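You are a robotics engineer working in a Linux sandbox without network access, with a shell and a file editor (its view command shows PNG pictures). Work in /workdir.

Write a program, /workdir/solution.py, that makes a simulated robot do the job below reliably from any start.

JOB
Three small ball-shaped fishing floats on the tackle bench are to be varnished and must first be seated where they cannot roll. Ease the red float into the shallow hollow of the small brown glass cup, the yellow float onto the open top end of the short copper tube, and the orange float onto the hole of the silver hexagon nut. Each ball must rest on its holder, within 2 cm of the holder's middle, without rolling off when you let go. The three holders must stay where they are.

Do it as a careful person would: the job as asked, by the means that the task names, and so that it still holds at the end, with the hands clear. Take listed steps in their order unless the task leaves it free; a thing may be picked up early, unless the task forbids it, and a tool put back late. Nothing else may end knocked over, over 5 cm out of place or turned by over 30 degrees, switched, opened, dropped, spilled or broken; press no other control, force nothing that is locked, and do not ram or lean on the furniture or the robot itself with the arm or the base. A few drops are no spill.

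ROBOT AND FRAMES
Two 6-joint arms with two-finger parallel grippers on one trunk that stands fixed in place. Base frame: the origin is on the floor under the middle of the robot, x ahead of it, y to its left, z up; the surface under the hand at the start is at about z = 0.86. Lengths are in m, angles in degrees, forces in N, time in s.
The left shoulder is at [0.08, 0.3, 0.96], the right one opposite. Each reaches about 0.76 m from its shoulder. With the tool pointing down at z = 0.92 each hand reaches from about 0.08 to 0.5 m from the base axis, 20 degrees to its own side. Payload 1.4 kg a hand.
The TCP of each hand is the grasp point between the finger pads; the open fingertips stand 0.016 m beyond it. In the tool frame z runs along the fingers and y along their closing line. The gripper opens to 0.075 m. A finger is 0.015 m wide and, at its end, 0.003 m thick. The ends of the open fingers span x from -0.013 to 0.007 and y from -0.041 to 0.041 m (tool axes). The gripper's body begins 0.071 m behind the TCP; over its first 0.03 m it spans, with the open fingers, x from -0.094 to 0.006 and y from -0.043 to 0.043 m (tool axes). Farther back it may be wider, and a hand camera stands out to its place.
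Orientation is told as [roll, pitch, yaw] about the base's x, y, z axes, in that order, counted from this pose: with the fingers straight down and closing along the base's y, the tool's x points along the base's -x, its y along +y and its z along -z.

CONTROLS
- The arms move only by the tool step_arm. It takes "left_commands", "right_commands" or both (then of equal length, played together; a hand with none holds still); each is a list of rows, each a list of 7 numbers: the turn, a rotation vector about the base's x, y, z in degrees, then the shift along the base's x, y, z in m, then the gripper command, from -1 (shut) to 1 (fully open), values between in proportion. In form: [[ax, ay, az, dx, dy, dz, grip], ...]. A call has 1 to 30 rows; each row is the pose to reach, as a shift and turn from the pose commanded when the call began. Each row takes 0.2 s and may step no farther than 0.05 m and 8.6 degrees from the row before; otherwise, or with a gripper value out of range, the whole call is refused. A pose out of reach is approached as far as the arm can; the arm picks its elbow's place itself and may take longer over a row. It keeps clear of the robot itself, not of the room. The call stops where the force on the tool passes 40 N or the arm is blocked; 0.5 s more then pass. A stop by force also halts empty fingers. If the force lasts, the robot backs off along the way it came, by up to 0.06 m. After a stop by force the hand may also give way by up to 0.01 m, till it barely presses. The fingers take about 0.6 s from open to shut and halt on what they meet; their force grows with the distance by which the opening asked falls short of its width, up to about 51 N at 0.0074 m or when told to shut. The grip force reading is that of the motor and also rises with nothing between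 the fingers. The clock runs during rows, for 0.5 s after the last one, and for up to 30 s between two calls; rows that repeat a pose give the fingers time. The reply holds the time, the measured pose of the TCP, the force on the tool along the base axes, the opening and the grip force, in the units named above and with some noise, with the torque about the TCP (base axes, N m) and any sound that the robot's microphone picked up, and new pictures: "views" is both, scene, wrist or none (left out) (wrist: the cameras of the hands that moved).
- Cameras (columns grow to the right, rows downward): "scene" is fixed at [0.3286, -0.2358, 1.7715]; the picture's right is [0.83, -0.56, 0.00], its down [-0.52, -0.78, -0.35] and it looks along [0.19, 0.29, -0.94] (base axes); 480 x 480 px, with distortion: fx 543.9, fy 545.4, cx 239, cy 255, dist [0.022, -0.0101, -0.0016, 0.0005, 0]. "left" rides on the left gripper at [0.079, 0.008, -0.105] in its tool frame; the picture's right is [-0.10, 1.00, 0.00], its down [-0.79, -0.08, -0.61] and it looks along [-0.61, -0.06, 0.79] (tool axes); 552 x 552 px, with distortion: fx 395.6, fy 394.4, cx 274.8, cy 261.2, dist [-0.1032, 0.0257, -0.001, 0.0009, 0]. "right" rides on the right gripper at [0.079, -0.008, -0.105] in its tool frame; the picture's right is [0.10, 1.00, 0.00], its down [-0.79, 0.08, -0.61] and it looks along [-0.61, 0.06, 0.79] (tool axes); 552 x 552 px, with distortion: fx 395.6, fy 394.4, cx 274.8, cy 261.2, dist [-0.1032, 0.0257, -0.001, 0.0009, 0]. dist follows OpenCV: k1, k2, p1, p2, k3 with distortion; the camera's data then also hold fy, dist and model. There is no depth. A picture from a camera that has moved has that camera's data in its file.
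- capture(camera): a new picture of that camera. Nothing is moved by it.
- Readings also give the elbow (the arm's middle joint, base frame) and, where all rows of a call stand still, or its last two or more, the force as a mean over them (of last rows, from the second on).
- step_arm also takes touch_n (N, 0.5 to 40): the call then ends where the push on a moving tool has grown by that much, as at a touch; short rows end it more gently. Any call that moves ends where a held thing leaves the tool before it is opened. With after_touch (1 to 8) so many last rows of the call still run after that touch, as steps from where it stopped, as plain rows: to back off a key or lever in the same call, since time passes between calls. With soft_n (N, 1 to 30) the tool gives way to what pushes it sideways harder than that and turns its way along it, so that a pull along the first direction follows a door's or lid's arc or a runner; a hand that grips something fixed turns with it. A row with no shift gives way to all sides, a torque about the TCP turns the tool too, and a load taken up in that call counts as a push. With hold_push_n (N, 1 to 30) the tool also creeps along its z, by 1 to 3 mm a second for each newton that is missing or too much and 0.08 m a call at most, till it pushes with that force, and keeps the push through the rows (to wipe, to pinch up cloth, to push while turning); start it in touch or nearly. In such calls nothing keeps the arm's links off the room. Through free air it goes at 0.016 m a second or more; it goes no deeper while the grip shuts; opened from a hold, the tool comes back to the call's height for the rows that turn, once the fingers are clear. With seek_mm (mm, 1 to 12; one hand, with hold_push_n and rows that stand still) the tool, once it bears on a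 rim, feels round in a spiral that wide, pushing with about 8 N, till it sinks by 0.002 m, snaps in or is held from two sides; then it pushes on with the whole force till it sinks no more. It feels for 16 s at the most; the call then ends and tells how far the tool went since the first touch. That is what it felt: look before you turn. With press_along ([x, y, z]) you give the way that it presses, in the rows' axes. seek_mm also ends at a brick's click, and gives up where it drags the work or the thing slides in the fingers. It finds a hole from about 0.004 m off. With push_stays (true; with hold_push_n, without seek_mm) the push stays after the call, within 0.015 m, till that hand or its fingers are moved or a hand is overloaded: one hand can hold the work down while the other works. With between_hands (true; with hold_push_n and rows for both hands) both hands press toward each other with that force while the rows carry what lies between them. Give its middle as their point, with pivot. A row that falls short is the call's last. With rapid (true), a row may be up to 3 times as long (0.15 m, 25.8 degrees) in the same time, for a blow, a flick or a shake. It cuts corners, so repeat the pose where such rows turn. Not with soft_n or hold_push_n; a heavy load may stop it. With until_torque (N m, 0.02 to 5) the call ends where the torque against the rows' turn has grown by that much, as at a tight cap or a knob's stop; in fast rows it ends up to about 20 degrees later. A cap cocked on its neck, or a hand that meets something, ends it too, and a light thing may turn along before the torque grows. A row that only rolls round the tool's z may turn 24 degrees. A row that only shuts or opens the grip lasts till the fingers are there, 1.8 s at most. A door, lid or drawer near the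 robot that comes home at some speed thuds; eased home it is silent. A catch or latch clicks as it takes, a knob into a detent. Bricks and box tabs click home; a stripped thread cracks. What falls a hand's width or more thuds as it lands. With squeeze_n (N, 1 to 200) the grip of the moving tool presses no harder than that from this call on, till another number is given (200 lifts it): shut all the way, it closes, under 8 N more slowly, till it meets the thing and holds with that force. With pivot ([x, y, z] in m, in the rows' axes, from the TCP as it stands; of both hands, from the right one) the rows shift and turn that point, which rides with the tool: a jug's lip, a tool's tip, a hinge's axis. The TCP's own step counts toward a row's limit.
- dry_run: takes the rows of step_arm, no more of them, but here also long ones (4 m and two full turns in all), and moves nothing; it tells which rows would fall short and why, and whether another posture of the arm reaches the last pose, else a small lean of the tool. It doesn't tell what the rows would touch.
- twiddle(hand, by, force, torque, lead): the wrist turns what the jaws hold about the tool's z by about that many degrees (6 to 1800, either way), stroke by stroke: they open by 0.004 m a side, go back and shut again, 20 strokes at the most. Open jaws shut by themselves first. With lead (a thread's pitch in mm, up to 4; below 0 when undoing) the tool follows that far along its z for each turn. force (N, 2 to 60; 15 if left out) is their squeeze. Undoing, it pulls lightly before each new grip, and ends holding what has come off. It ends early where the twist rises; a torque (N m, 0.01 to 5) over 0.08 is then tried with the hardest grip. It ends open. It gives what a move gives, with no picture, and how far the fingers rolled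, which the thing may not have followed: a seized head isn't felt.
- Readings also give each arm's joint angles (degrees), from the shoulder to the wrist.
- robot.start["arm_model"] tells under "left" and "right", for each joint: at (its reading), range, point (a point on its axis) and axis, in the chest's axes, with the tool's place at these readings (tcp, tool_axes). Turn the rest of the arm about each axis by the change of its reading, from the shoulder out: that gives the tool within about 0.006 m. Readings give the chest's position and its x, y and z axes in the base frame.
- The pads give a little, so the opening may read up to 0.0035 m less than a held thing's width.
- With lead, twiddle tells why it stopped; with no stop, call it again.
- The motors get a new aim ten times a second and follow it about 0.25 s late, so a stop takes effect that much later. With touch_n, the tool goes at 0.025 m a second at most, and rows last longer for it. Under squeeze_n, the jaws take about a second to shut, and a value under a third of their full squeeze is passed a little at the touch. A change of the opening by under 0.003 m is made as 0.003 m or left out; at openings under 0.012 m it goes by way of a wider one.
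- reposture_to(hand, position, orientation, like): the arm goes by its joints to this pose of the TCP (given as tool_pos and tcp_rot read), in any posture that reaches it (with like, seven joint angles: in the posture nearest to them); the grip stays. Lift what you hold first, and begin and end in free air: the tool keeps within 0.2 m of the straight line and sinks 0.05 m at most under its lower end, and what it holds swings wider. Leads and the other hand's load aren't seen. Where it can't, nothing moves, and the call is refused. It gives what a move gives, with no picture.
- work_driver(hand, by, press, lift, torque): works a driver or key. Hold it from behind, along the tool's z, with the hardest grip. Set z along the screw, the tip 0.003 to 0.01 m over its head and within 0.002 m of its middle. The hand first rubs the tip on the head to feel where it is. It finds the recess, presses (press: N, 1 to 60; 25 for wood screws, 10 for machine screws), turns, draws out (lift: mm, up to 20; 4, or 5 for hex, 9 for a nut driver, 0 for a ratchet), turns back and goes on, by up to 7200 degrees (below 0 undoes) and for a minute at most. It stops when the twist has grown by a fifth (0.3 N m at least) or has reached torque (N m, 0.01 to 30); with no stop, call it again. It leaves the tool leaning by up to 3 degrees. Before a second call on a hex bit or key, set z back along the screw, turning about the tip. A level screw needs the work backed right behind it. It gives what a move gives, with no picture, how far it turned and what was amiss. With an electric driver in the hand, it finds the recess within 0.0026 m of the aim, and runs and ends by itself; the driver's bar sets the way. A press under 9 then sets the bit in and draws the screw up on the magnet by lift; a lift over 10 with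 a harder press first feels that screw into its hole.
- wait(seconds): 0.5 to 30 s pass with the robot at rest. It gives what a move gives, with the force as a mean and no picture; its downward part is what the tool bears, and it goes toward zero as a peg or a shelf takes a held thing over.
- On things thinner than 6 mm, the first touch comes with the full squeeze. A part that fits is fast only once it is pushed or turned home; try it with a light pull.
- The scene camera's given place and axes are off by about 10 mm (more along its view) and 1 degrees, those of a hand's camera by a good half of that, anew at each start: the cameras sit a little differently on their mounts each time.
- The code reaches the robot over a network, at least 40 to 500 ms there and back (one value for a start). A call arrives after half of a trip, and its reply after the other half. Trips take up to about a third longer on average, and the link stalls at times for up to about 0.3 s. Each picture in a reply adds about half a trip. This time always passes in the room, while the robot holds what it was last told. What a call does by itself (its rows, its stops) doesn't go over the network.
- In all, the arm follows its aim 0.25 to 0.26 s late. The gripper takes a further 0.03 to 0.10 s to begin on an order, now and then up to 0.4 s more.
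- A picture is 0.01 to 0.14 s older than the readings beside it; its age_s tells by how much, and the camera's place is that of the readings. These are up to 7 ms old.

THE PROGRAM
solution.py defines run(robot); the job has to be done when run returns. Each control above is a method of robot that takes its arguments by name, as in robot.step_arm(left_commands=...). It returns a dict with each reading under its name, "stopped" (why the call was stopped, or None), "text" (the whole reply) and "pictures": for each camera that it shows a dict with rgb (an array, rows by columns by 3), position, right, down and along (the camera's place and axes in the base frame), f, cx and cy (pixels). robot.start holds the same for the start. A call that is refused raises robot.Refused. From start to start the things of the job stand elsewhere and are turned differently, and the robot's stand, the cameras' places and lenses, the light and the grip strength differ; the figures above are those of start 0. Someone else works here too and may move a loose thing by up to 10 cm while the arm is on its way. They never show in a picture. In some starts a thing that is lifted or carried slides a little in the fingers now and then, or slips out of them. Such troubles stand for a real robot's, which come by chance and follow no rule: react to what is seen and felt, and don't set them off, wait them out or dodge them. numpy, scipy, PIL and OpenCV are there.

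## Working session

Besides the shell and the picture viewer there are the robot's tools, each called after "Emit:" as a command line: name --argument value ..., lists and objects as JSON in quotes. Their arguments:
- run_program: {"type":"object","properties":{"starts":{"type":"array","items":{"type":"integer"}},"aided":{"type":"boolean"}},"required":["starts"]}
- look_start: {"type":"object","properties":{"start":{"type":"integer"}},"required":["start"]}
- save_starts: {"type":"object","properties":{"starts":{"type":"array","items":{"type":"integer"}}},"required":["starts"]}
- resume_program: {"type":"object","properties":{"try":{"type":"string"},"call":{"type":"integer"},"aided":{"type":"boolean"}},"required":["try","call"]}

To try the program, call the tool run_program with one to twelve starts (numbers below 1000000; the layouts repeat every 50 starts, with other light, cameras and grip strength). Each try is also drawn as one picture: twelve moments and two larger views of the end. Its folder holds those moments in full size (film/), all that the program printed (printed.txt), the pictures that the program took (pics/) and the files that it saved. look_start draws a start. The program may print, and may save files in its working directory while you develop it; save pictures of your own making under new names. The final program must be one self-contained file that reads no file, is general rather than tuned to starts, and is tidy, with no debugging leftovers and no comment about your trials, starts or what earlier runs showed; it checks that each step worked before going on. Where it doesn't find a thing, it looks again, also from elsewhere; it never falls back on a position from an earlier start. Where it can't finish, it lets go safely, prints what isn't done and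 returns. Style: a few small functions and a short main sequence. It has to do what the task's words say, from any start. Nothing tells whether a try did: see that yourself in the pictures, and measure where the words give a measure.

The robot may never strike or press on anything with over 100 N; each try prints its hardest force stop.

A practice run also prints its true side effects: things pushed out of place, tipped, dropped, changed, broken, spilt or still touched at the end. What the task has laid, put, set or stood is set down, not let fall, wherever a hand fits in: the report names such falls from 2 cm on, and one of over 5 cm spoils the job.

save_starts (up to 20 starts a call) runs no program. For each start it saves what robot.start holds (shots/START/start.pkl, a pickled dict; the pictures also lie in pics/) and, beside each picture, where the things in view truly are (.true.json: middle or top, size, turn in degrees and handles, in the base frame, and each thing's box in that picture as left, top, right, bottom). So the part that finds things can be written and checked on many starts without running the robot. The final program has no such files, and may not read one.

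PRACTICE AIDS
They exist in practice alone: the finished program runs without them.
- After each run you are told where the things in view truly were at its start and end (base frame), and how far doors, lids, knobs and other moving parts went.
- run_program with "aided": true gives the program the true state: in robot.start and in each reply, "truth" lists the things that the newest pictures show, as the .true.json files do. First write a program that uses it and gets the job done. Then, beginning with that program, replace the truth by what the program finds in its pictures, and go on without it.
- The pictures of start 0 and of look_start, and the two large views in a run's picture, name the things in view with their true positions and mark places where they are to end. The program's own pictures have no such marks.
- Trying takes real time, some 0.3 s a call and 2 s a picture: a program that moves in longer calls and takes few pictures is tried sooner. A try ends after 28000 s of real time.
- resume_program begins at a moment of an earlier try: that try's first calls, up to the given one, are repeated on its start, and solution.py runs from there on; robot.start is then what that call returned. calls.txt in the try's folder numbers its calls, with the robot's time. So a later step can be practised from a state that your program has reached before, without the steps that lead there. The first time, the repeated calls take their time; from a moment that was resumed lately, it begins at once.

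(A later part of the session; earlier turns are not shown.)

View /workdir/dev/v.png

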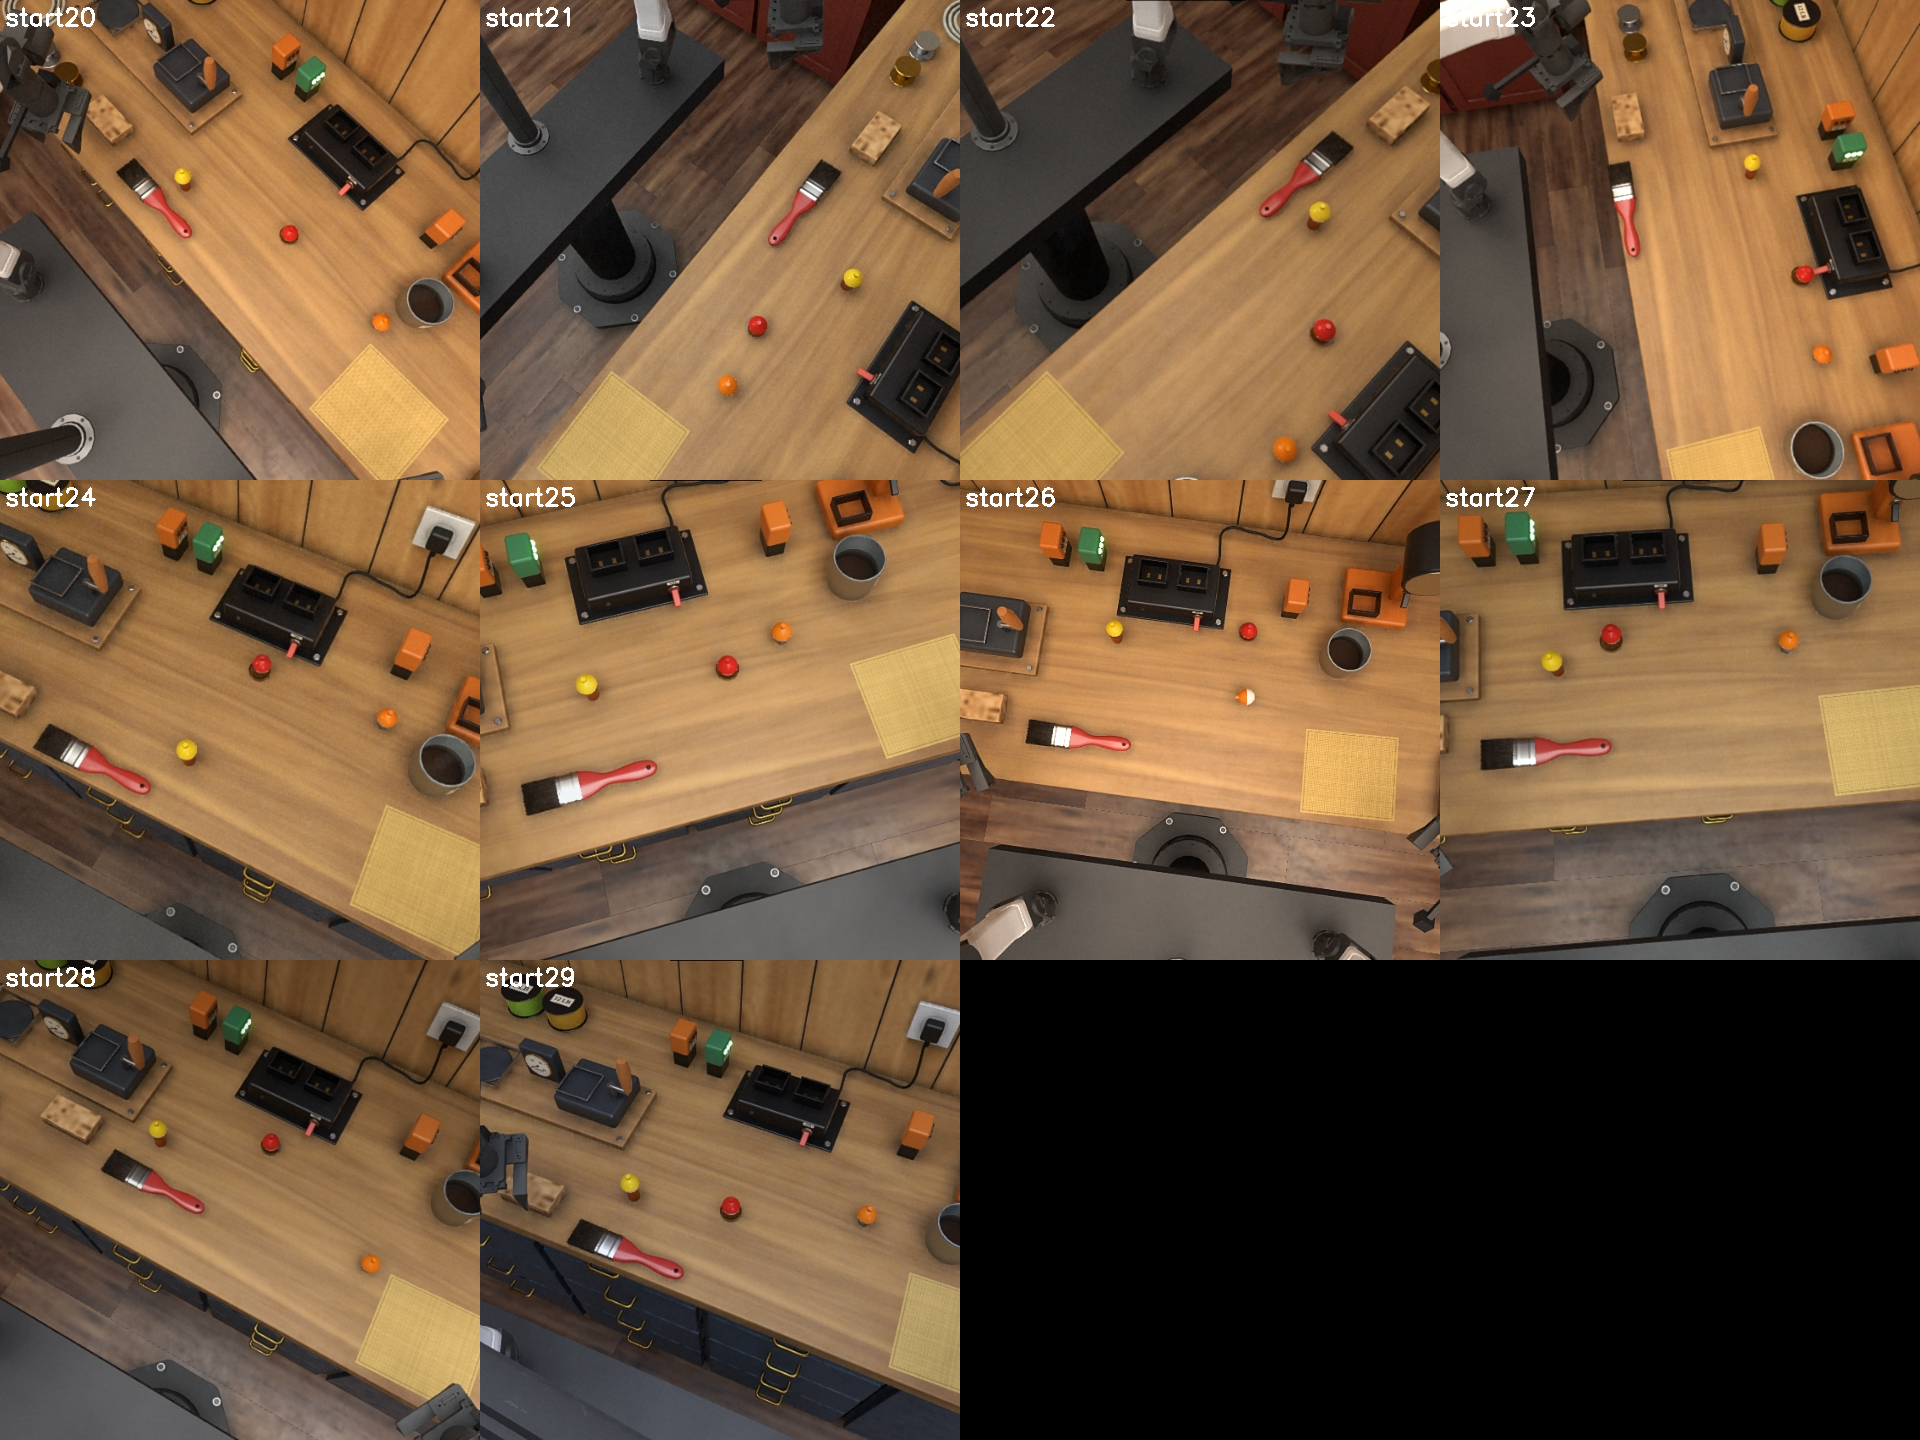

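View /workdir/runs/022_start26/film.png

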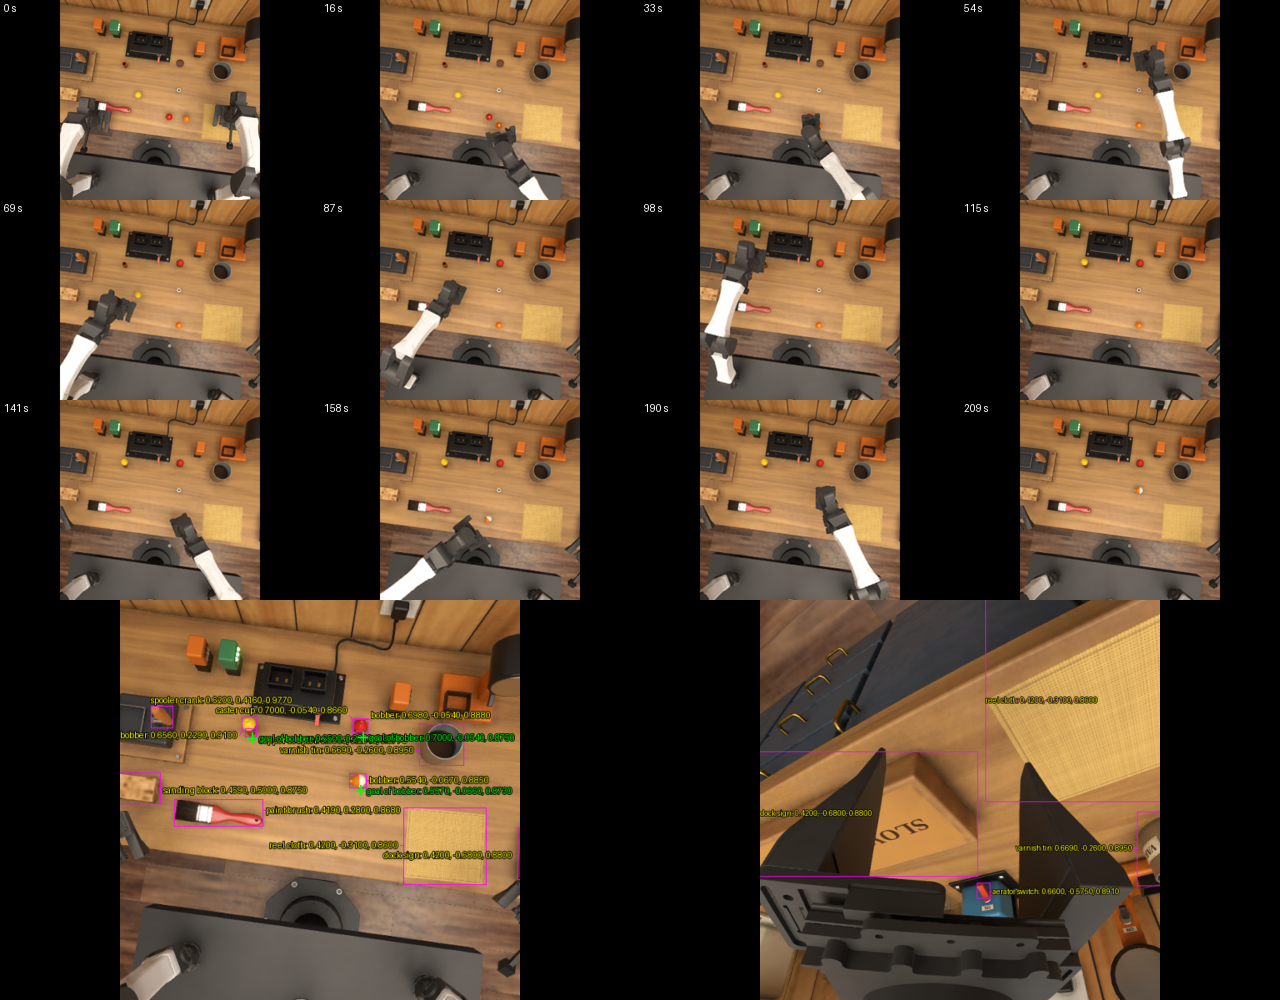

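Emit:
run_program --starts '[30,31,32,33,34,35,36,37,38,39]'

```text
start 30: the program ran to its end; ended at 213 s after 75 calls; force stops 0; side effects: none; picture: runs/023_start30/film.png
truly, at the start (base frame, m): bobber middle [0.427, 0.039, 0.876], turned -128.0 degrees; copper coupler middle [0.699, 0.149, 0.877], turned -36.0 degrees; bobber middle [0.423, -0.122, 0.876], turned 175.0 degrees; caster cup middle [0.558, -0.056, 0.866], turned 91.0 degrees; bobber middle [0.386, -0.058, 0.876], turned -162.0 degrees; hex nut middle [0.649, -0.144, 0.865], turned -3.0 degrees; reel cloth middle [0.47, -0.36, 0.86], its own corners [[0.563, -0.457, 0.86], [0.556, -0.257, 0.86], [0.377, -0.263, 0.86], [0.384, -0.463, 0.86]], 100% lying open; paint brush middle [0.385, 0.23, 0.868], turned 90.0 degrees; sanding block middle [0.425, 0.45, 0.875], turned 90.0 degrees; varnish tin middle [0.635, -0.31, 0.895], turned 0.0 degrees; right top tackle chest drawer middle [0.614, -0.109, 0.703], slid to 0.0 (shut 0.0, open 0.385); middle top tackle chest drawer middle [0.615, 0.305, 0.702], slid to 0.0 (shut 0.0, open 0.385); dock lamp switch middle [0.75, -0.41, 0.938], turned to -0.0 degrees (shut 0.0, open 50.0); spooler crank middle [0.67, 0.366, 0.977], turned to 0.0 degrees (shut 0.0, open 360.0); dock lamp middle [0.776, -0.381, 1.0], turned -90.0 degrees; dock sign middle [0.47, -0.73, 0.88], turned -90.0 degrees
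truly, at the end (base frame, m): bobber middle [0.701, 0.148, 0.91], turned -106.0 degrees; copper coupler middle [0.699, 0.149, 0.877], turned -36.0 degrees; bobber middle [0.561, -0.057, 0.888], turned 164.0 degrees; caster cup middle [0.558, -0.056, 0.866], turned 91.0 degrees; bobber middle [0.652, -0.142, 0.886], turned -161.0 degrees; reel cloth middle [0.47, -0.36, 0.86], its own corners [[0.563, -0.457, 0.86], [0.556, -0.257, 0.86], [0.377, -0.263, 0.86], [0.384, -0.463, 0.86]], 100% lying open; paint brush middle [0.385, 0.23, 0.868], turned 90.0 degrees; dock sign middle [0.47, -0.73, 0.88], turned -90.0 degrees; varnish tin middle [0.635, -0.31, 0.895], turned 0.0 degrees; spooler crank middle [0.67, 0.366, 0.977], turned to 0.0 degrees (shut 0.0, open 360.0)
truly, parts that move: right top tackle chest drawer slides from 0 (shut) to 385 (open) mm: 0 at the start, 0 to 0 on the way, 0 at the end; middle top tackle chest drawer slides from 0 (shut) to 385 (open) mm: 0 at the start, 0 to 0 on the way, 0 at the end; dock lamp switch turns from 0 (shut) to 50 (open) degrees: -0 at the start, -0 to -0 on the way, -0 at the end; spooler crank turns from 0 (shut) to 360 (open) degrees: 0 at the start, 0 to 0 on the way, 0 at the end; charger switch turns from 0 (shut) to 50 (open) degrees: -0 at the start, -0 to -0 on the way, -0 at the end; right second tackle chest drawer slides from 0 (shut) to 385 (open) mm: 0 at the start, 0 to 0 on the way, 0 at the end
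Setback: the right hand's camera does not see the orange float
The red float rests on the cup.
The yellow float rests on the tube.
The orange float rests on the nut.

start 31: the program ran to its end; ended at 177 s after 74 calls; force stops 0; side effects: none; picture: runs/023_start31/film.png
truly, at the start (base frame, m): bobber middle [0.479, 0.001, 0.876], turned -131.0 degrees; copper coupler middle [0.666, 0.159, 0.877], turned -49.0 degrees; bobber middle [0.522, -0.096, 0.876], turned 47.0 degrees; caster cup middle [0.598, 0.073, 0.866], turned -98.0 degrees; bobber middle [0.468, -0.165, 0.876], turned 157.0 degrees; hex nut middle [0.672, -0.161, 0.865], turned -177.0 degrees; paint brush middle [0.442, 0.23, 0.868], turned 90.0 degrees; reel cloth middle [0.52, -0.36, 0.86], its own corners [[0.613, -0.457, 0.86], [0.606, -0.257, 0.86], [0.427, -0.263, 0.86], [0.434, -0.463, 0.86]], 100% lying open; sanding block middle [0.482, 0.45, 0.875], turned 90.0 degrees; varnish tin middle [0.692, -0.31, 0.895], turned 0.0 degrees; middle top tackle chest drawer middle [0.665, 0.305, 0.702], slid to 0.0 (shut 0.0, open 0.385); spooler crank middle [0.72, 0.366, 0.977], turned to 0.0 degrees (shut 0.0, open 360.0); reel spool middle [0.52, 0.64, 0.878], turned -90.0 degrees; right top tackle chest drawer middle [0.664, -0.109, 0.703], slid to 0.0 (shut 0.0, open 0.385); reel spool middle [0.52, 0.73, 0.878], turned -90.0 degrees
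truly, at the end (base frame, m): bobber middle [0.667, 0.159, 0.91], turned -109.0 degrees; copper coupler middle [0.666, 0.159, 0.877], turned -49.0 degrees; bobber middle [0.599, 0.073, 0.888], turned 76.0 degrees; caster cup middle [0.598, 0.073, 0.866], turned -98.0 degrees; bobber middle [0.671, -0.161, 0.886], turned 152.0 degrees; sanding block middle [0.482, 0.45, 0.875], turned 90.0 degrees; paint brush middle [0.442, 0.23, 0.868], turned 90.0 degrees; reel cloth middle [0.52, -0.36, 0.86], its own corners [[0.613, -0.457, 0.86], [0.606, -0.257, 0.86], [0.427, -0.263, 0.86], [0.434, -0.463, 0.86]], 100% lying open; reel spool middle [0.52, 0.64, 0.878], turned -90.0 degrees; reel spool middle [0.52, 0.73, 0.878], turned -90.0 degrees; dock sign middle [0.52, -0.73, 0.88], turned -90.0 degrees; varnish tin middle [0.692, -0.31, 0.895], turned 0.0 degrees; spooler crank middle [0.72, 0.366, 0.977], turned to 0.0 degrees (shut 0.0, open 360.0)
truly, parts that move: middle top tackle chest drawer slides from 0 (shut) to 385 (open) mm: 0 at the start, 0 to 0 on the way, 0 at the end; spooler crank turns from 0 (shut) to 360 (open) degrees: 0 at the start, 0 to 0 on the way, 0 at the end; right top tackle chest drawer slides from 0 (shut) to 385 (open) mm: 0 at the start, 0 to 0 on the way, 0 at the end; charger switch turns from 0 (shut) to 50 (open) degrees: -0 at the start, -0 to -0 on the way, -0 at the end; right second tackle chest drawer slides from 0 (shut) to 385 (open) mm: 0 at the start, 0 to 0 on the way, 0 at the end; dock lamp switch turns from 0 (shut) to 50 (open) degrees: -0 at the start, -0 to -0 on the way, -0 at the end
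Setback: the left hand's camera does not see the red float
The red float rests on the cup.
The yellow float rests on the tube.
The orange float rests on the nut.

start 32: the program ran to its end; ended at 186 s after 75 calls; force stops 0; side effects: none; picture: runs/023_start32/film.png
truly, at the start (base frame, m): bobber middle [0.542, 0.028, 0.876], turned 87.0 degrees; copper coupler middle [0.593, 0.164, 0.877], turned -130.0 degrees; bobber middle [0.391, -0.074, 0.876], turned -168.0 degrees; caster cup middle [0.604, 0.087, 0.866], turned 28.0 degrees; bobber middle [0.456, -0.187, 0.876], turned 178.0 degrees; hex nut middle [0.531, -0.239, 0.865], turned 8.0 degrees; reel cloth middle [0.47, -0.36, 0.86], its own corners [[0.563, -0.457, 0.86], [0.556, -0.257, 0.86], [0.377, -0.263, 0.86], [0.384, -0.463, 0.86]], 100% lying open; paint brush middle [0.389, 0.23, 0.868], turned 90.0 degrees; sanding block middle [0.429, 0.45, 0.875], turned 90.0 degrees; varnish tin middle [0.639, -0.31, 0.895], turned 0.0 degrees; right top tackle chest drawer middle [0.614, -0.109, 0.703], slid to 0.0 (shut 0.0, open 0.385); middle top tackle chest drawer middle [0.615, 0.305, 0.702], slid to 0.0 (shut 0.0, open 0.385); dock lamp switch middle [0.754, -0.41, 0.938], turned to -0.0 degrees (shut 0.0, open 50.0); dock lamp middle [0.78, -0.381, 1.0], turned -90.0 degrees; battery pack middle [0.82, -0.19, 0.905], turned 0.0 degrees
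truly, at the end (base frame, m): bobber middle [0.592, 0.164, 0.91], turned 101.0 degrees; copper coupler middle [0.593, 0.164, 0.877], turned -129.0 degrees; bobber middle [0.607, 0.086, 0.888], turned -114.0 degrees; caster cup middle [0.604, 0.087, 0.866], turned 28.0 degrees; bobber middle [0.534, -0.24, 0.886], turned 169.0 degrees; hex nut middle [0.531, -0.239, 0.865], turned 8.0 degrees; reel cloth middle [0.47, -0.36, 0.86], its own corners [[0.563, -0.457, 0.86], [0.556, -0.257, 0.86], [0.377, -0.263, 0.86], [0.384, -0.463, 0.86]], 100% lying open; paint brush middle [0.389, 0.23, 0.868], turned 90.0 degrees; dock sign middle [0.47, -0.73, 0.88], turned -90.0 degrees; varnish tin middle [0.639, -0.31, 0.895], turned 0.0 degrees
truly, parts that move: right top tackle chest drawer slides from 0 (shut) to 385 (open) mm: 0 at the start, 0 to 0 on the way, 0 at the end; middle top tackle chest drawer slides from 0 (shut) to 385 (open) mm: 0 at the start, 0 to 0 on the way, 0 at the end; dock lamp switch turns from 0 (shut) to 50 (open) degrees: -0 at the start, -0 to -0 on the way, -0 at the end; spooler crank turns from 0 (shut) to 360 (open) degrees: 0 at the start, 0 to 0 on the way, 0 at the end; charger switch turns from 0 (shut) to 50 (open) degrees: -0 at the start, -0 to -0 on the way, -0 at the end; right second tackle chest drawer slides from 0 (shut) to 385 (open) mm: 0 at the start, 0 to 0 on the way, 0 at the end; middle second tackle chest drawer slides from 0 (shut) to 385 (open) mm: 0 at the start, 0 to 0 on the way, 0 at the end
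Setback: the left hand's camera does not see the red float
The red float rests on the cup.
The yellow float rests on the tube.
The orange float rests on the nut.

start 33: the program ran to its end; ended at 165 s after 67 calls; force stops 0; side effects: none; picture: runs/023_start33/film.png
truly, at the start (base frame, m): bobber middle [0.436, 0.112, 0.876], turned 78.0 degrees; copper coupler middle [0.544, 0.23, 0.877], turned 171.0 degrees; bobber middle [0.568, 0.019, 0.876], turned 53.0 degrees; caster cup middle [0.663, -0.054, 0.866], turned -30.0 degrees; bobber middle [0.477, -0.078, 0.876], turned 7.0 degrees; hex nut middle [0.521, -0.147, 0.865], turned 173.0 degrees; reel cloth middle [0.47, -0.31, 0.86], its own corners [[0.563, -0.407, 0.86], [0.556, -0.207, 0.86], [0.377, -0.213, 0.86], [0.384, -0.413, 0.86]], 100% lying open; paint brush middle [0.43, 0.314, 0.868], turned 90.0 degrees; sanding block middle [0.47, 0.534, 0.875], turned 90.0 degrees; varnish tin middle [0.68, -0.226, 0.895], turned 0.0 degrees; middle top tackle chest drawer middle [0.615, 0.355, 0.702], slid to 0.0 (shut 0.0, open 0.385); right top tackle chest drawer middle [0.614, -0.059, 0.703], slid to 0.0 (shut 0.0, open 0.385); spooler crank middle [0.67, 0.416, 0.977], turned to 0.0 degrees (shut 0.0, open 360.0); reel spool middle [0.47, 0.69, 0.878], turned -90.0 degrees
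truly, at the end (base frame, m): bobber middle [0.546, 0.23, 0.91], turned 96.0 degrees; copper coupler middle [0.544, 0.23, 0.877], turned 171.0 degrees; bobber middle [0.666, -0.054, 0.888], turned 53.0 degrees; caster cup middle [0.663, -0.054, 0.866], turned -30.0 degrees; bobber middle [0.522, -0.146, 0.886], turned -14.0 degrees; paint brush middle [0.43, 0.314, 0.868], turned 90.0 degrees; sanding block middle [0.47, 0.534, 0.875], turned 90.0 degrees; reel cloth middle [0.47, -0.31, 0.86], its own corners [[0.563, -0.407, 0.86], [0.556, -0.207, 0.86], [0.377, -0.213, 0.86], [0.384, -0.413, 0.86]], 100% lying open; dock sign middle [0.47, -0.68, 0.88], turned -90.0 degrees; reel spool middle [0.47, 0.69, 0.878], turned -90.0 degrees; spooler crank middle [0.67, 0.416, 0.977], turned to 0.0 degrees (shut 0.0, open 360.0); reel spool middle [0.47, 0.78, 0.878], turned -90.0 degrees
truly, parts that move: middle top tackle chest drawer slides from 0 (shut) to 385 (open) mm: 0 at the start, 0 to 0 on the way, 0 at the end; right top tackle chest drawer slides from 0 (shut) to 385 (open) mm: 0 at the start, 0 to 0 on the way, 0 at the end; spooler crank turns from 0 (shut) to 360 (open) degrees: 0 at the start, 0 to 0 on the way, 0 at the end; charger switch turns from 0 (shut) to 50 (open) degrees: -0 at the start, -0 to -0 on the way, -0 at the end; right second tackle chest drawer slides from 0 (shut) to 385 (open) mm: 0 at the start, 0 to 0 on the way, 0 at the end; middle second tackle chest drawer slides from 0 (shut) to 385 (open) mm: 0 at the start, 0 to 0 on the way, 0 at the end; dock lamp switch turns from 0 (shut) to 50 (open) degrees: -0 at the start, -0 to -0 on the way, -0 at the end
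The red float rests on the cup.
The yellow float rests on the tube.
The orange float rests on the nut.

start 34: the program ran to its end; ended at 166 s after 68 calls; force stops 0; side effects: none; picture: runs/023_start34/film.png
truly, at the start (base frame, m): bobber middle [0.459, 0.033, 0.876], turned 52.0 degrees; copper coupler middle [0.636, 0.026, 0.877], turned -155.0 degrees; bobber middle [0.407, 0.007, 0.876], turned 178.0 degrees; caster cup middle [0.685, -0.076, 0.866], turned -34.0 degrees; bobber middle [0.46, -0.174, 0.876], turned -175.0 degrees; hex nut middle [0.667, -0.171, 0.865], turned -77.0 degrees; reel cloth middle [0.42, -0.36, 0.86], its own corners [[0.513, -0.457, 0.86], [0.506, -0.257, 0.86], [0.327, -0.263, 0.86], [0.334, -0.463, 0.86]], 100% lying open; paint brush middle [0.451, 0.23, 0.868], turned 90.0 degrees; sanding block middle [0.491, 0.45, 0.875], turned 90.0 degrees; spooler crank middle [0.62, 0.366, 0.977], turned to 0.0 degrees (shut 0.0, open 360.0); varnish tin middle [0.701, -0.31, 0.895], turned 0.0 degrees; battery pack middle [0.77, -0.19, 0.905], turned 0.0 degrees; middle second tackle chest drawer middle [0.565, 0.305, 0.517], slid to 0.0 (shut 0.0, open 0.385); charger switch middle [0.7, 0.01, 0.879], turned to -0.0 degrees (shut 0.0, open 50.0); battery pack middle [0.82, 0.33, 0.905], turned 0.0 degrees; battery pack middle [0.82, 0.25, 0.905], turned 0.0 degrees
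truly, at the end (base frame, m): bobber middle [0.637, 0.026, 0.91], turned 61.0 degrees; copper coupler middle [0.636, 0.026, 0.877], turned -155.0 degrees; bobber middle [0.687, -0.078, 0.888], turned 178.0 degrees; caster cup middle [0.685, -0.076, 0.866], turned -34.0 degrees; bobber middle [0.664, -0.171, 0.886], turned 178.0 degrees; hex nut middle [0.667, -0.171, 0.865], turned -77.0 degrees; reel cloth middle [0.42, -0.36, 0.86], its own corners [[0.513, -0.457, 0.86], [0.506, -0.257, 0.86], [0.327, -0.263, 0.86], [0.334, -0.463, 0.86]], 100% lying open; sanding block middle [0.491, 0.45, 0.875], turned 90.0 degrees; paint brush middle [0.451, 0.23, 0.868], turned 90.0 degrees; spooler crank middle [0.62, 0.366, 0.977], turned to 0.0 degrees (shut 0.0, open 360.0); dock sign middle [0.42, -0.73, 0.88], turned -90.0 degrees; aerator switch middle [0.66, -0.625, 0.891], turned to -0.0 degrees (shut 0.0, open 50.0); varnish tin middle [0.701, -0.31, 0.895], turned 0.0 degrees
truly, parts that move: spooler crank turns from 0 (shut) to 360 (open) degrees: 0 at the start, 0 to 0 on the way, 0 at the end; middle second tackle chest drawer slides from 0 (shut) to 385 (open) mm: 0 at the start, 0 to 0 on the way, 0 at the end; charger switch turns from 0 (shut) to 50 (open) degrees: -0 at the start, -0 to -0 on the way, -0 at the end; right second tackle chest drawer slides from 0 (shut) to 385 (open) mm: 0 at the start, 0 to 0 on the way, 0 at the end; middle top tackle chest drawer slides from 0 (shut) to 385 (open) mm: 0 at the start, 0 to 0 on the way, 0 at the end; aerator switch turns from 0 (shut) to 50 (open) degrees: -0 at the start, -0 to -0 on the way, -0 at the end; right top tackle chest drawer slides from 0 (shut) to 385 (open) mm: 0 at the start, 0 to 0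 on the way, 0 at the end; dock lamp switch turns from 0 (shut) to 50 (open) degrees: -0 at the start, -0 to -0 on the way, -0 at the end
The red float rests on the cup.
The yellow float rests on the tube.
The orange float rests on the nut.

start 35: the program ran to its end; ended at 167 s after 68 calls; force stops 0; side effects: none; picture: runs/023_start35/film.png
truly, at the start (base frame, m): bobber middle [0.441, 0.016, 0.876], turned -127.0 degrees; copper coupler middle [0.634, 0.139, 0.877], turned -73.0 degrees; bobber middle [0.474, -0.071, 0.876], turned -25.0 degrees; caster cup middle [0.668, -0.068, 0.866], turned -107.0 degrees; bobber middle [0.406, -0.146, 0.876], turned 9.0 degrees; hex nut middle [0.598, -0.11, 0.865], turned 85.0 degrees; reel cloth middle [0.42, -0.36, 0.86], its own corners [[0.513, -0.457, 0.86], [0.506, -0.257, 0.86], [0.327, -0.263, 0.86], [0.334, -0.463, 0.86]], 100% lying open; paint brush middle [0.445, 0.23, 0.868], turned 90.0 degrees; sanding block middle [0.485, 0.45, 0.875], turned 90.0 degrees; spooler crank middle [0.62, 0.366, 0.977], turned to 0.0 degrees (shut 0.0, open 360.0); varnish tin middle [0.695, -0.31, 0.895], turned 0.0 degrees; battery pack middle [0.77, -0.19, 0.905], turned 0.0 degrees; charger switch middle [0.7, 0.01, 0.879], turned to -0.0 degrees (shut 0.0, open 50.0); battery pack middle [0.82, 0.33, 0.905], turned 0.0 degrees; battery pack middle [0.82, 0.25, 0.905], turned 0.0 degrees
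truly, at the end (base frame, m): bobber middle [0.634, 0.14, 0.91], turned -105.0 degrees; copper coupler middle [0.635, 0.139, 0.877], turned -73.0 degrees; bobber middle [0.67, -0.068, 0.888], turned -23.0 degrees; caster cup middle [0.668, -0.068, 0.866], turned -107.0 degrees; bobber middle [0.598, -0.11, 0.886], turned 2.0 degrees; reel cloth middle [0.42, -0.36, 0.86], its own corners [[0.513, -0.457, 0.86], [0.506, -0.257, 0.86], [0.327, -0.263, 0.86], [0.334, -0.463, 0.86]], 100% lying open; sanding block middle [0.485, 0.45, 0.875], turned 90.0 degrees; paint brush middle [0.445, 0.23, 0.868], turned 90.0 degrees; spooler crank middle [0.62, 0.366, 0.977], turned to 0.0 degrees (shut 0.0, open 360.0); dock sign middle [0.42, -0.73, 0.88], turned -90.0 degrees; aerator switch middle [0.66, -0.625, 0.891], turned to -0.0 degrees (shut 0.0, open 50.0); varnish tin middle [0.695, -0.31, 0.895], turned 0.0 degrees
truly, parts that move: spooler crank turns from 0 (shut) to 360 (open) degrees: 0 at the start, 0 to 0 on the way, 0 at the end; charger switch turns from 0 (shut) to 50 (open) degrees: -0 at the start, -0 to -0 on the way, -0 at the end; middle top tackle chest drawer slides from 0 (shut) to 385 (open) mm: 0 at the start, 0 to 0 on the way, 0 at the end; aerator switch turns from 0 (shut) to 50 (open) degrees: -0 at the start, -0 to -0 on the way, -0 at the end; right top tackle chest drawer slides from 0 (shut) to 385 (open) mm: 0 at the start, 0 to 0 on the way, 0 at the end; right second tackle chest drawer slides from 0 (shut) to 385 (open) mm: 0 at the start, 0 to 0 on the way, 0 at the end
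The red float rests on the cup.
The yellow float rests on the tube.
The orange float rests on the nut.

start 36: the program ran to its end; ended at 167 s after 67 calls; force stops 0; side effects: none; picture: runs/023_start36/film.png
truly, at the start (base frame, m): bobber middle [0.462, -0.008, 0.876], turned 149.0 degrees; copper coupler middle [0.511, 0.206, 0.877], turned -98.0 degrees; bobber middle [0.508, -0.163, 0.876], turned 145.0 degrees; caster cup middle [0.676, 0.12, 0.866], turned 58.0 degrees; bobber middle [0.405, -0.096, 0.876], turned -156.0 degrees; hex nut middle [0.56, -0.076, 0.865], turned -15.0 degrees; reel cloth middle [0.42, -0.36, 0.86], its own corners [[0.513, -0.457, 0.86], [0.506, -0.257, 0.86], [0.327, -0.263, 0.86], [0.334, -0.463, 0.86]], 100% lying open; paint brush middle [0.459, 0.23, 0.868], turned 90.0 degrees; sanding block middle [0.499, 0.45, 0.875], turned 90.0 degrees; spooler crank middle [0.62, 0.366, 0.977], turned to 0.0 degrees (shut 0.0, open 360.0); varnish tin middle [0.709, -0.31, 0.895], turned 0.0 degrees; battery pack middle [0.77, -0.19, 0.905], turned 0.0 degrees; charger switch middle [0.7, 0.01, 0.879], turned to -0.0 degrees (shut 0.0, open 50.0); battery pack middle [0.82, 0.33, 0.905], turned 0.0 degrees; battery pack middle [0.82, 0.25, 0.905], turned 0.0 degrees
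truly, at the end (base frame, m): bobber middle [0.509, 0.207, 0.91], turned 175.0 degrees; copper coupler middle [0.511, 0.206, 0.877], turned -98.0 degrees; bobber middle [0.68, 0.12, 0.888], turned -164.0 degrees; caster cup middle [0.676, 0.12, 0.866], turned 58.0 degrees; bobber middle [0.561, -0.076, 0.886], turned -163.0 degrees; reel cloth middle [0.42, -0.36, 0.86], its own corners [[0.513, -0.457, 0.86], [0.506, -0.257, 0.86], [0.327, -0.263, 0.86], [0.334, -0.463, 0.86]], 100% lying open; sanding block middle [0.499, 0.45, 0.875], turned 90.0 degrees; paint brush middle [0.459, 0.23, 0.868], turned 90.0 degrees; spooler crank middle [0.62, 0.366, 0.977], turned to 0.0 degrees (shut 0.0, open 360.0); dock sign middle [0.42, -0.73, 0.88], turned -90.0 degrees; aerator switch middle [0.66, -0.625, 0.891], turned to -0.0 degrees (shut 0.0, open 50.0)
truly, parts that move: spooler crank turns from 0 (shut) to 360 (open) degrees: 0 at the start, 0 to 0 on the way, 0 at the end; charger switch turns from 0 (shut) to 50 (open) degrees: -0 at the start, -0 to -0 on the way, -0 at the end; middle top tackle chest drawer slides from 0 (shut) to 385 (open) mm: 0 at the start, 0 to 0 on the way, 0 at the end; aerator switch turns from 0 (shut) to 50 (open) degrees: -0 at the start, -0 to -0 on the way, -0 at the end; right top tackle chest drawer slides from 0 (shut) to 385 (open) mm: 0 at the start, 0 to 0 on the way, 0 at the end; right second tackle chest drawer slides from 0 (shut) to 385 (open) mm: 0 at the start, 0 to 0 on the way, 0 at the end; dock lamp switch turns from 0 (shut) to 50 (open) degrees: -0 at the start, -0 to -0 on the way, -0 at the end
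The red float rests on the cup.
The yellow float rests on the tube.
The orange float rests on the nut.

start 37: the program ran to its end; ended at 690 s after 213 calls; force stops 0; side effects: hex nut was pushed out of place; picture: runs/023_start37/film.png
truly, at the start (base frame, m): bobber middle [0.467, 0.061, 0.876], turned 14.0 degrees; copper coupler middle [0.651, 0.166, 0.877], turned 57.0 degrees; bobber middle [0.374, 0.032, 0.876], turned 30.0 degrees; caster cup middle [0.52, -0.032, 0.866], turned -37.0 degrees; bobber middle [0.494, -0.2, 0.876], turned 55.0 degrees; hex nut middle [0.588, -0.035, 0.865], turned 40.0 degrees; reel cloth middle [0.42, -0.36, 0.86], its own corners [[0.513, -0.457, 0.86], [0.506, -0.257, 0.86], [0.327, -0.263, 0.86], [0.334, -0.463, 0.86]], 100% lying open; paint brush middle [0.38, 0.299, 0.868], turned 90.0 degrees; varnish tin middle [0.63, -0.241, 0.895], turned 0.0 degrees; sanding block middle [0.42, 0.519, 0.875], turned 90.0 degrees; right top tackle chest drawer middle [0.564, -0.109, 0.703], slid to 0.0 (shut 0.0, open 0.385); middle top tackle chest drawer middle [0.565, 0.305, 0.702], slid to 0.0 (shut 0.0, open 0.385); spooler crank middle [0.62, 0.366, 0.977], turned to 0.0 degrees (shut 0.0, open 360.0); dock lamp switch middle [0.745, -0.341, 0.938], turned to -0.0 degrees (shut 0.0, open 50.0); dock lamp middle [0.771, -0.312, 1.0], turned -90.0 degrees; battery pack middle [0.77, -0.19, 0.905], turned 0.0 degrees
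truly, at the end (base frame, m): bobber middle [0.654, 0.167, 0.91], turned 31.0 degrees; copper coupler middle [0.651, 0.166, 0.877], turned 57.0 degrees; bobber middle [0.62, -0.006, 0.875], turned 86.0 degrees; caster cup middle [0.509, -0.032, 0.866], turned -34.0 degrees; bobber middle [0.636, -0.041, 0.886], turned 89.0 degrees; hex nut middle [0.63, -0.041, 0.865], turned -3.0 degrees; paint brush middle [0.38, 0.299, 0.868], turned 90.0 degrees; sanding block middle [0.42, 0.519, 0.875], turned 90.0 degrees; reel cloth middle [0.42, -0.36, 0.86], its own corners [[0.513, -0.457, 0.86], [0.506, -0.257, 0.86], [0.327, -0.263, 0.86], [0.334, -0.463, 0.86]], 100% lying open; spooler crank middle [0.62, 0.366, 0.977], turned to 0.0 degrees (shut 0.0, open 360.0); dock sign middle [0.42, -0.73, 0.88], turned -90.0 degrees; varnish tin middle [0.63, -0.241, 0.895], turned 0.0 degrees; aerator switch middle [0.66, -0.625, 0.891], turned to -0.0 degrees (shut 0.0, open 50.0)
truly, parts that move: right top tackle chest drawer slides from 0 (shut) to 385 (open) mm: 0 at the start, 0 to 0 on the way, 0 at the end; middle top tackle chest drawer slides from 0 (shut) to 385 (open) mm: 0 at the start, 0 to 0 on the way, 0 at the end; spooler crank turns from 0 (shut) to 360 (open) degrees: 0 at the start, 0 to 0 on the way, 0 at the end; dock lamp switch turns from 0 (shut) to 50 (open) degrees: -0 at the start, -0 to -0 on the way, -0 at the end; aerator switch turns from 0 (shut) to 50 (open) degrees: -0 at the start, -0 to -0 on the way, -0 at the end; charger switch turns from 0 (shut) to 50 (open) degrees: -0 at the start, -0 to -0 on the way, -0 at the end; right second tackle chest drawer slides from 0 (shut) to 385 (open) mm: 0 at the start, 0 to 0 on the way, 0 at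 the end
Setback: the right hand's camera does not see the nut
Setback: the left hand's camera does not see the red float
Setback: the right hand's camera does not see the red float
Setback: the red float is nowhere to be seen
Setback: the red float is nowhere to be seen
Setback: the red float is nowhere to be seen
Setback: the right hand did not get to the nut
Setback: the right hand did not get to the nut
Setback: the right hand did not get to the nut
The red float is NOT seated on the cup.
The yellow float rests on the tube.
The orange float rests on the nut.

start 38: the program ran to its end; ended at 182 s after 78 calls; force stops 0; side effects: none; picture: runs/023_start38/film.png
truly, at the start (base frame, m): bobber middle [0.473, 0.068, 0.876], turned 81.0 degrees; copper coupler middle [0.602, 0.204, 0.877], turned -31.0 degrees; bobber middle [0.54, 0.077, 0.876], turned 41.0 degrees; caster cup middle [0.615, -0.069, 0.866], turned -35.0 degrees; bobber middle [0.548, -0.065, 0.876], turned -137.0 degrees; hex nut middle [0.521, -0.163, 0.865], turned -175.0 degrees; paint brush middle [0.467, 0.28, 0.868], turned 90.0 degrees; reel cloth middle [0.47, -0.31, 0.86], its own corners [[0.563, -0.407, 0.86], [0.556, -0.207, 0.86], [0.377, -0.213, 0.86], [0.384, -0.413, 0.86]], 100% lying open; sanding block middle [0.507, 0.5, 0.875], turned 90.0 degrees; middle top tackle chest drawer middle [0.615, 0.355, 0.702], slid to 0.0 (shut 0.0, open 0.385); varnish tin middle [0.717, -0.26, 0.895], turned 0.0 degrees; right top tackle chest drawer middle [0.614, -0.059, 0.703], slid to 0.0 (shut 0.0, open 0.385); charger switch middle [0.75, 0.06, 0.879], turned to -0.0 degrees (shut 0.0, open 50.0); middle second tackle chest drawer middle [0.615, 0.355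, 0.517], slid to 0.0 (shut 0.0, open 0.385); dock lamp switch middle [0.832, -0.36, 0.938], turned to -0.0 degrees (shut 0.0, open 50.0)
truly, at the end (base frame, m): bobber middle [0.603, 0.204, 0.91], turned 103.0 degrees; copper coupler middle [0.602, 0.204, 0.877], turned -31.0 degrees; bobber middle [0.613, -0.071, 0.888], turned 24.0 degrees; caster cup middle [0.615, -0.069, 0.866], turned -35.0 degrees; bobber middle [0.521, -0.164, 0.886], turned -175.0 degrees; reel cloth middle [0.47, -0.31, 0.86], its own corners [[0.563, -0.407, 0.86], [0.556, -0.207, 0.86], [0.377, -0.213, 0.86], [0.384, -0.413, 0.86]], 100% lying open; paint brush middle [0.467, 0.28, 0.868], turned 90.0 degrees; dock sign middle [0.47, -0.68, 0.88], turned -90.0 degrees
truly, parts that move: middle top tackle chest drawer slides from 0 (shut) to 385 (open) mm: 0 at the start, 0 to 0 on the way, 0 at the end; right top tackle chest drawer slides from 0 (shut) to 385 (open) mm: 0 at the start, 0 to 0 on the way, 0 at the end; charger switch turns from 0 (shut) to 50 (open) degrees: -0 at the start, -0 to -0 on the way, -0 at the end; middle second tackle chest drawer slides from 0 (shut) to 385 (open) mm: 0 at the start, 0 to 0 on the way, 0 at the end; dock lamp switch turns from 0 (shut) to 50 (open) degrees: -0 at the start, -0 to -0 on the way, -0 at the end; right second tackle chest drawer slides from 0 (shut) to 385 (open) mm: 0 at the start, 0 to 0 on the way, 0 at the end; spooler crank turns from 0 (shut) to 360 (open) degrees: 0 at the start, 0 to 0 on the way, 0 at the end
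Setback: the right hand's camera does not see the orange float
The red float rests on the cup.
The yellow float rests on the tube.
The orange float rests on the nut.

start 39: the program ran to its end; ended at 217 s after 77 calls; force stops 0; side effects: none; picture: runs/023_start39/film.png
truly, at the start (base frame, m): bobber middle [0.373, 0.17, 0.876], turned 125.0 degrees; copper coupler middle [0.542, 0.16, 0.877], turned 91.0 degrees; bobber middle [0.45, 0.115, 0.876], turned 123.0 degrees; caster cup middle [0.519, 0.017, 0.866], turned 160.0 degrees; bobber middle [0.419, -0.012, 0.876], turned 44.0 degrees; hex nut middle [0.601, -0.109, 0.865], turned -109.0 degrees; reel cloth middle [0.42, -0.26, 0.86], its own corners [[0.513, -0.357, 0.86], [0.506, -0.157, 0.86], [0.327, -0.163, 0.86], [0.334, -0.363, 0.86]], 100% lying open; paint brush middle [0.438, 0.33, 0.868], turned 90.0 degrees; sanding block middle [0.478, 0.55, 0.875], turned 90.0 degrees; varnish tin middle [0.688, -0.21, 0.895], turned 0.0 degrees; dock sign middle [0.42, -0.63, 0.88], turned -90.0 degrees; aerator switch middle [0.66, -0.525, 0.891], turned to -0.0 degrees (shut 0.0, open 50.0); charger switch middle [0.7, 0.11, 0.879], turned to -0.0 degrees (shut 0.0, open 50.0); dock lamp switch middle [0.803, -0.31, 0.938], turned to -0.0 degrees (shut 0.0, open 50.0); battery pack middle [0.82, 0.35, 0.905], turned 0.0 degrees; battery pack middle [0.77, -0.09, 0.905], turned 0.0 degrees
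truly, at the end (base frame, m): bobber middle [0.542, 0.161, 0.91], turned 133.0 degrees; copper coupler middle [0.542, 0.16, 0.877], turned 91.0 degrees; bobber middle [0.522, 0.02, 0.888], turned 74.0 degrees; caster cup middle [0.519, 0.017, 0.866], turned 160.0 degrees; bobber middle [0.599, -0.11, 0.886], turned 25.0 degrees; hex nut middle [0.601, -0.109, 0.865], turned -109.0 degrees; paint brush middle [0.438, 0.33, 0.868], turned 90.0 degrees; sanding block middle [0.478, 0.55, 0.875], turned 90.0 degrees; reel cloth middle [0.42, -0.26, 0.86], its own corners [[0.513, -0.357, 0.86], [0.506, -0.157, 0.86], [0.327, -0.163, 0.86], [0.334, -0.363, 0.86]], 100% lying open; dock sign middle [0.42, -0.63, 0.88], turned -90.0 degrees; aerator switch middle [0.66, -0.525, 0.891], turned to -0.0 degrees (shut 0.0, open 50.0)
truly, parts that move: aerator switch turns from 0 (shut) to 50 (open) degrees: -0 at the start, -0 to -0 on the way, -0 at the end; charger switch turns from 0 (shut) to 50 (open) degrees: -0 at the start, -0 to -0 on the way, -0 at the end; dock lamp switch turns from 0 (shut) to 50 (open) degrees: -0 at the start, -0 to -0 on the way, -0 at the end; spooler crank turns from 0 (shut) to 360 (open) degrees: 0 at the start, 0 to 0 on the way, 0 at the end; right top tackle chest drawer slides from 0 (shut) to 385 (open) mm: 0 at the start, 0 to 0 on the way, 0 at the end; middle top tackle chest drawer slides from 0 (shut) to 385 (open) mm: 0 at the start, 0 to 0 on the way, 0 at the end; right second tackle chest drawer slides from 0 (shut) to 385 (open) mm: 0 at the start, 0 to 0 on the way, 0 at the end
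Setback: the right hand's camera does not see the red float
The red float rests on the cup.
The yellow float rests on the tube.
The orange float rests on the nut.
```

```bash
cd /workdir && sed -n 45,95p runs/023_start37/calls.txt | cut -c1-130; ls runs/023_start37/pics | grep png | tr '\n' ' ' | cut -c1-1500
```

```text
45 128.2 s step_arm
46 131.2 s step_arm
47 131.6 s capture
48 138.7 s step_arm
49 142.4 s step_arm
50 145.8 s step_arm
51 148.3 s step_arm
52 150.4 s step_arm
53 152.1 s step_arm
54 153.9 s step_arm
55 158.2 s step_arm
56 160.5 s step_arm
57 163.5 s step_arm
58 168.2 s step_arm
59 171.4 s step_arm
60 174.3 s step_arm
61 177.3 s step_arm
62 179.3 s step_arm
63 183.1 s step_arm
64 185.8 s step_arm
65 188.8 s step_arm
66 191.1 s step_arm
67 193.1 s step_arm
68 195.0 s step_arm
69 198.6 s step_arm
70 200.8 s step_arm
71 203.9 s step_arm
72 204.2 s capture
73 212.2 s step_arm
74 215.6 s step_arm
75 218.7 s step_arm
76 220.8 s step_arm
77 223.1 s step_arm
78 224.3 s step_arm
79 225.8 s step_arm
80 229.0 s step_arm
81 229.4 s capture
82 237.3 s step_arm
83 240.8 s step_arm
84 245.2 s step_arm
85 245.6 s capture
86 252.9 s step_arm
87 260.6 s step_arm
88 266.4 s step_arm
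89 270.6 s step_arm
90 274.3 s step_arm
91 282.7 s step_arm
92 288.8 s step_arm
93 293.0 s step_arm
94 293.4 s capture
95 300.1 s step_arm
000_left.png 000_right.png 000_scene.png 001_left.png 002_left.png 003_right.png 005_right.png 006_scene.png 007_left.png 011_right.png 012_right.png 014_right.png 015_right.png 016_right.png 018_right.png 021_right.png 022_right.png 023_right.png 025_right.png 026_right.png 028_right.png 029_right.png 036_scene.png 037_left.png 039_left.png 040_left.png 042_left.png 043_left.png 044_left.png 046_left.png 049_left.png 050_left.png 051_left.png 053_left.png 054_left.png 055_left.png 057_left.png 065_scene.png 066_right.png 068_right.png 069_right.png 070_right.png 072_right.png 073_right.png 074_right.png 077_right.png 078_right.png 079_right.png 081_right.png 082_right.png 083_right.png 085_right.png 086_right.png 087_right.png 088_right.png 090_right.png 091_right.png 092_right.png 097_scene.png 098_left.png 099_left.png 101_left.png 102_left.png 108_scene.png 109_right.png 110_right.png 113_scene.png 114_left.png 115_left.png 117_left.png 119_right.png 120_right.png 122_right.png 124_scene.png 125_left.png 126_left.png 127_left.png 130_right.png 131_right.png 132_right.png 135_scene.png 136_left.png 137_left.png 138_left.png 141_right.png 142_right.png 143_right.png 146_scene.png 147_right.png 148_right.png 149_right.png 150_right.png 151_right.png 152_right.png 154_right.png 156_right.png 157_right.png 158_right.png 159_right.png 160_right.png 162_right.png 163_right.png 164_right.png 165_right.png 166_right.png 167_right.png 168_right.png 169_right.png 170_right.png 175_s
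```

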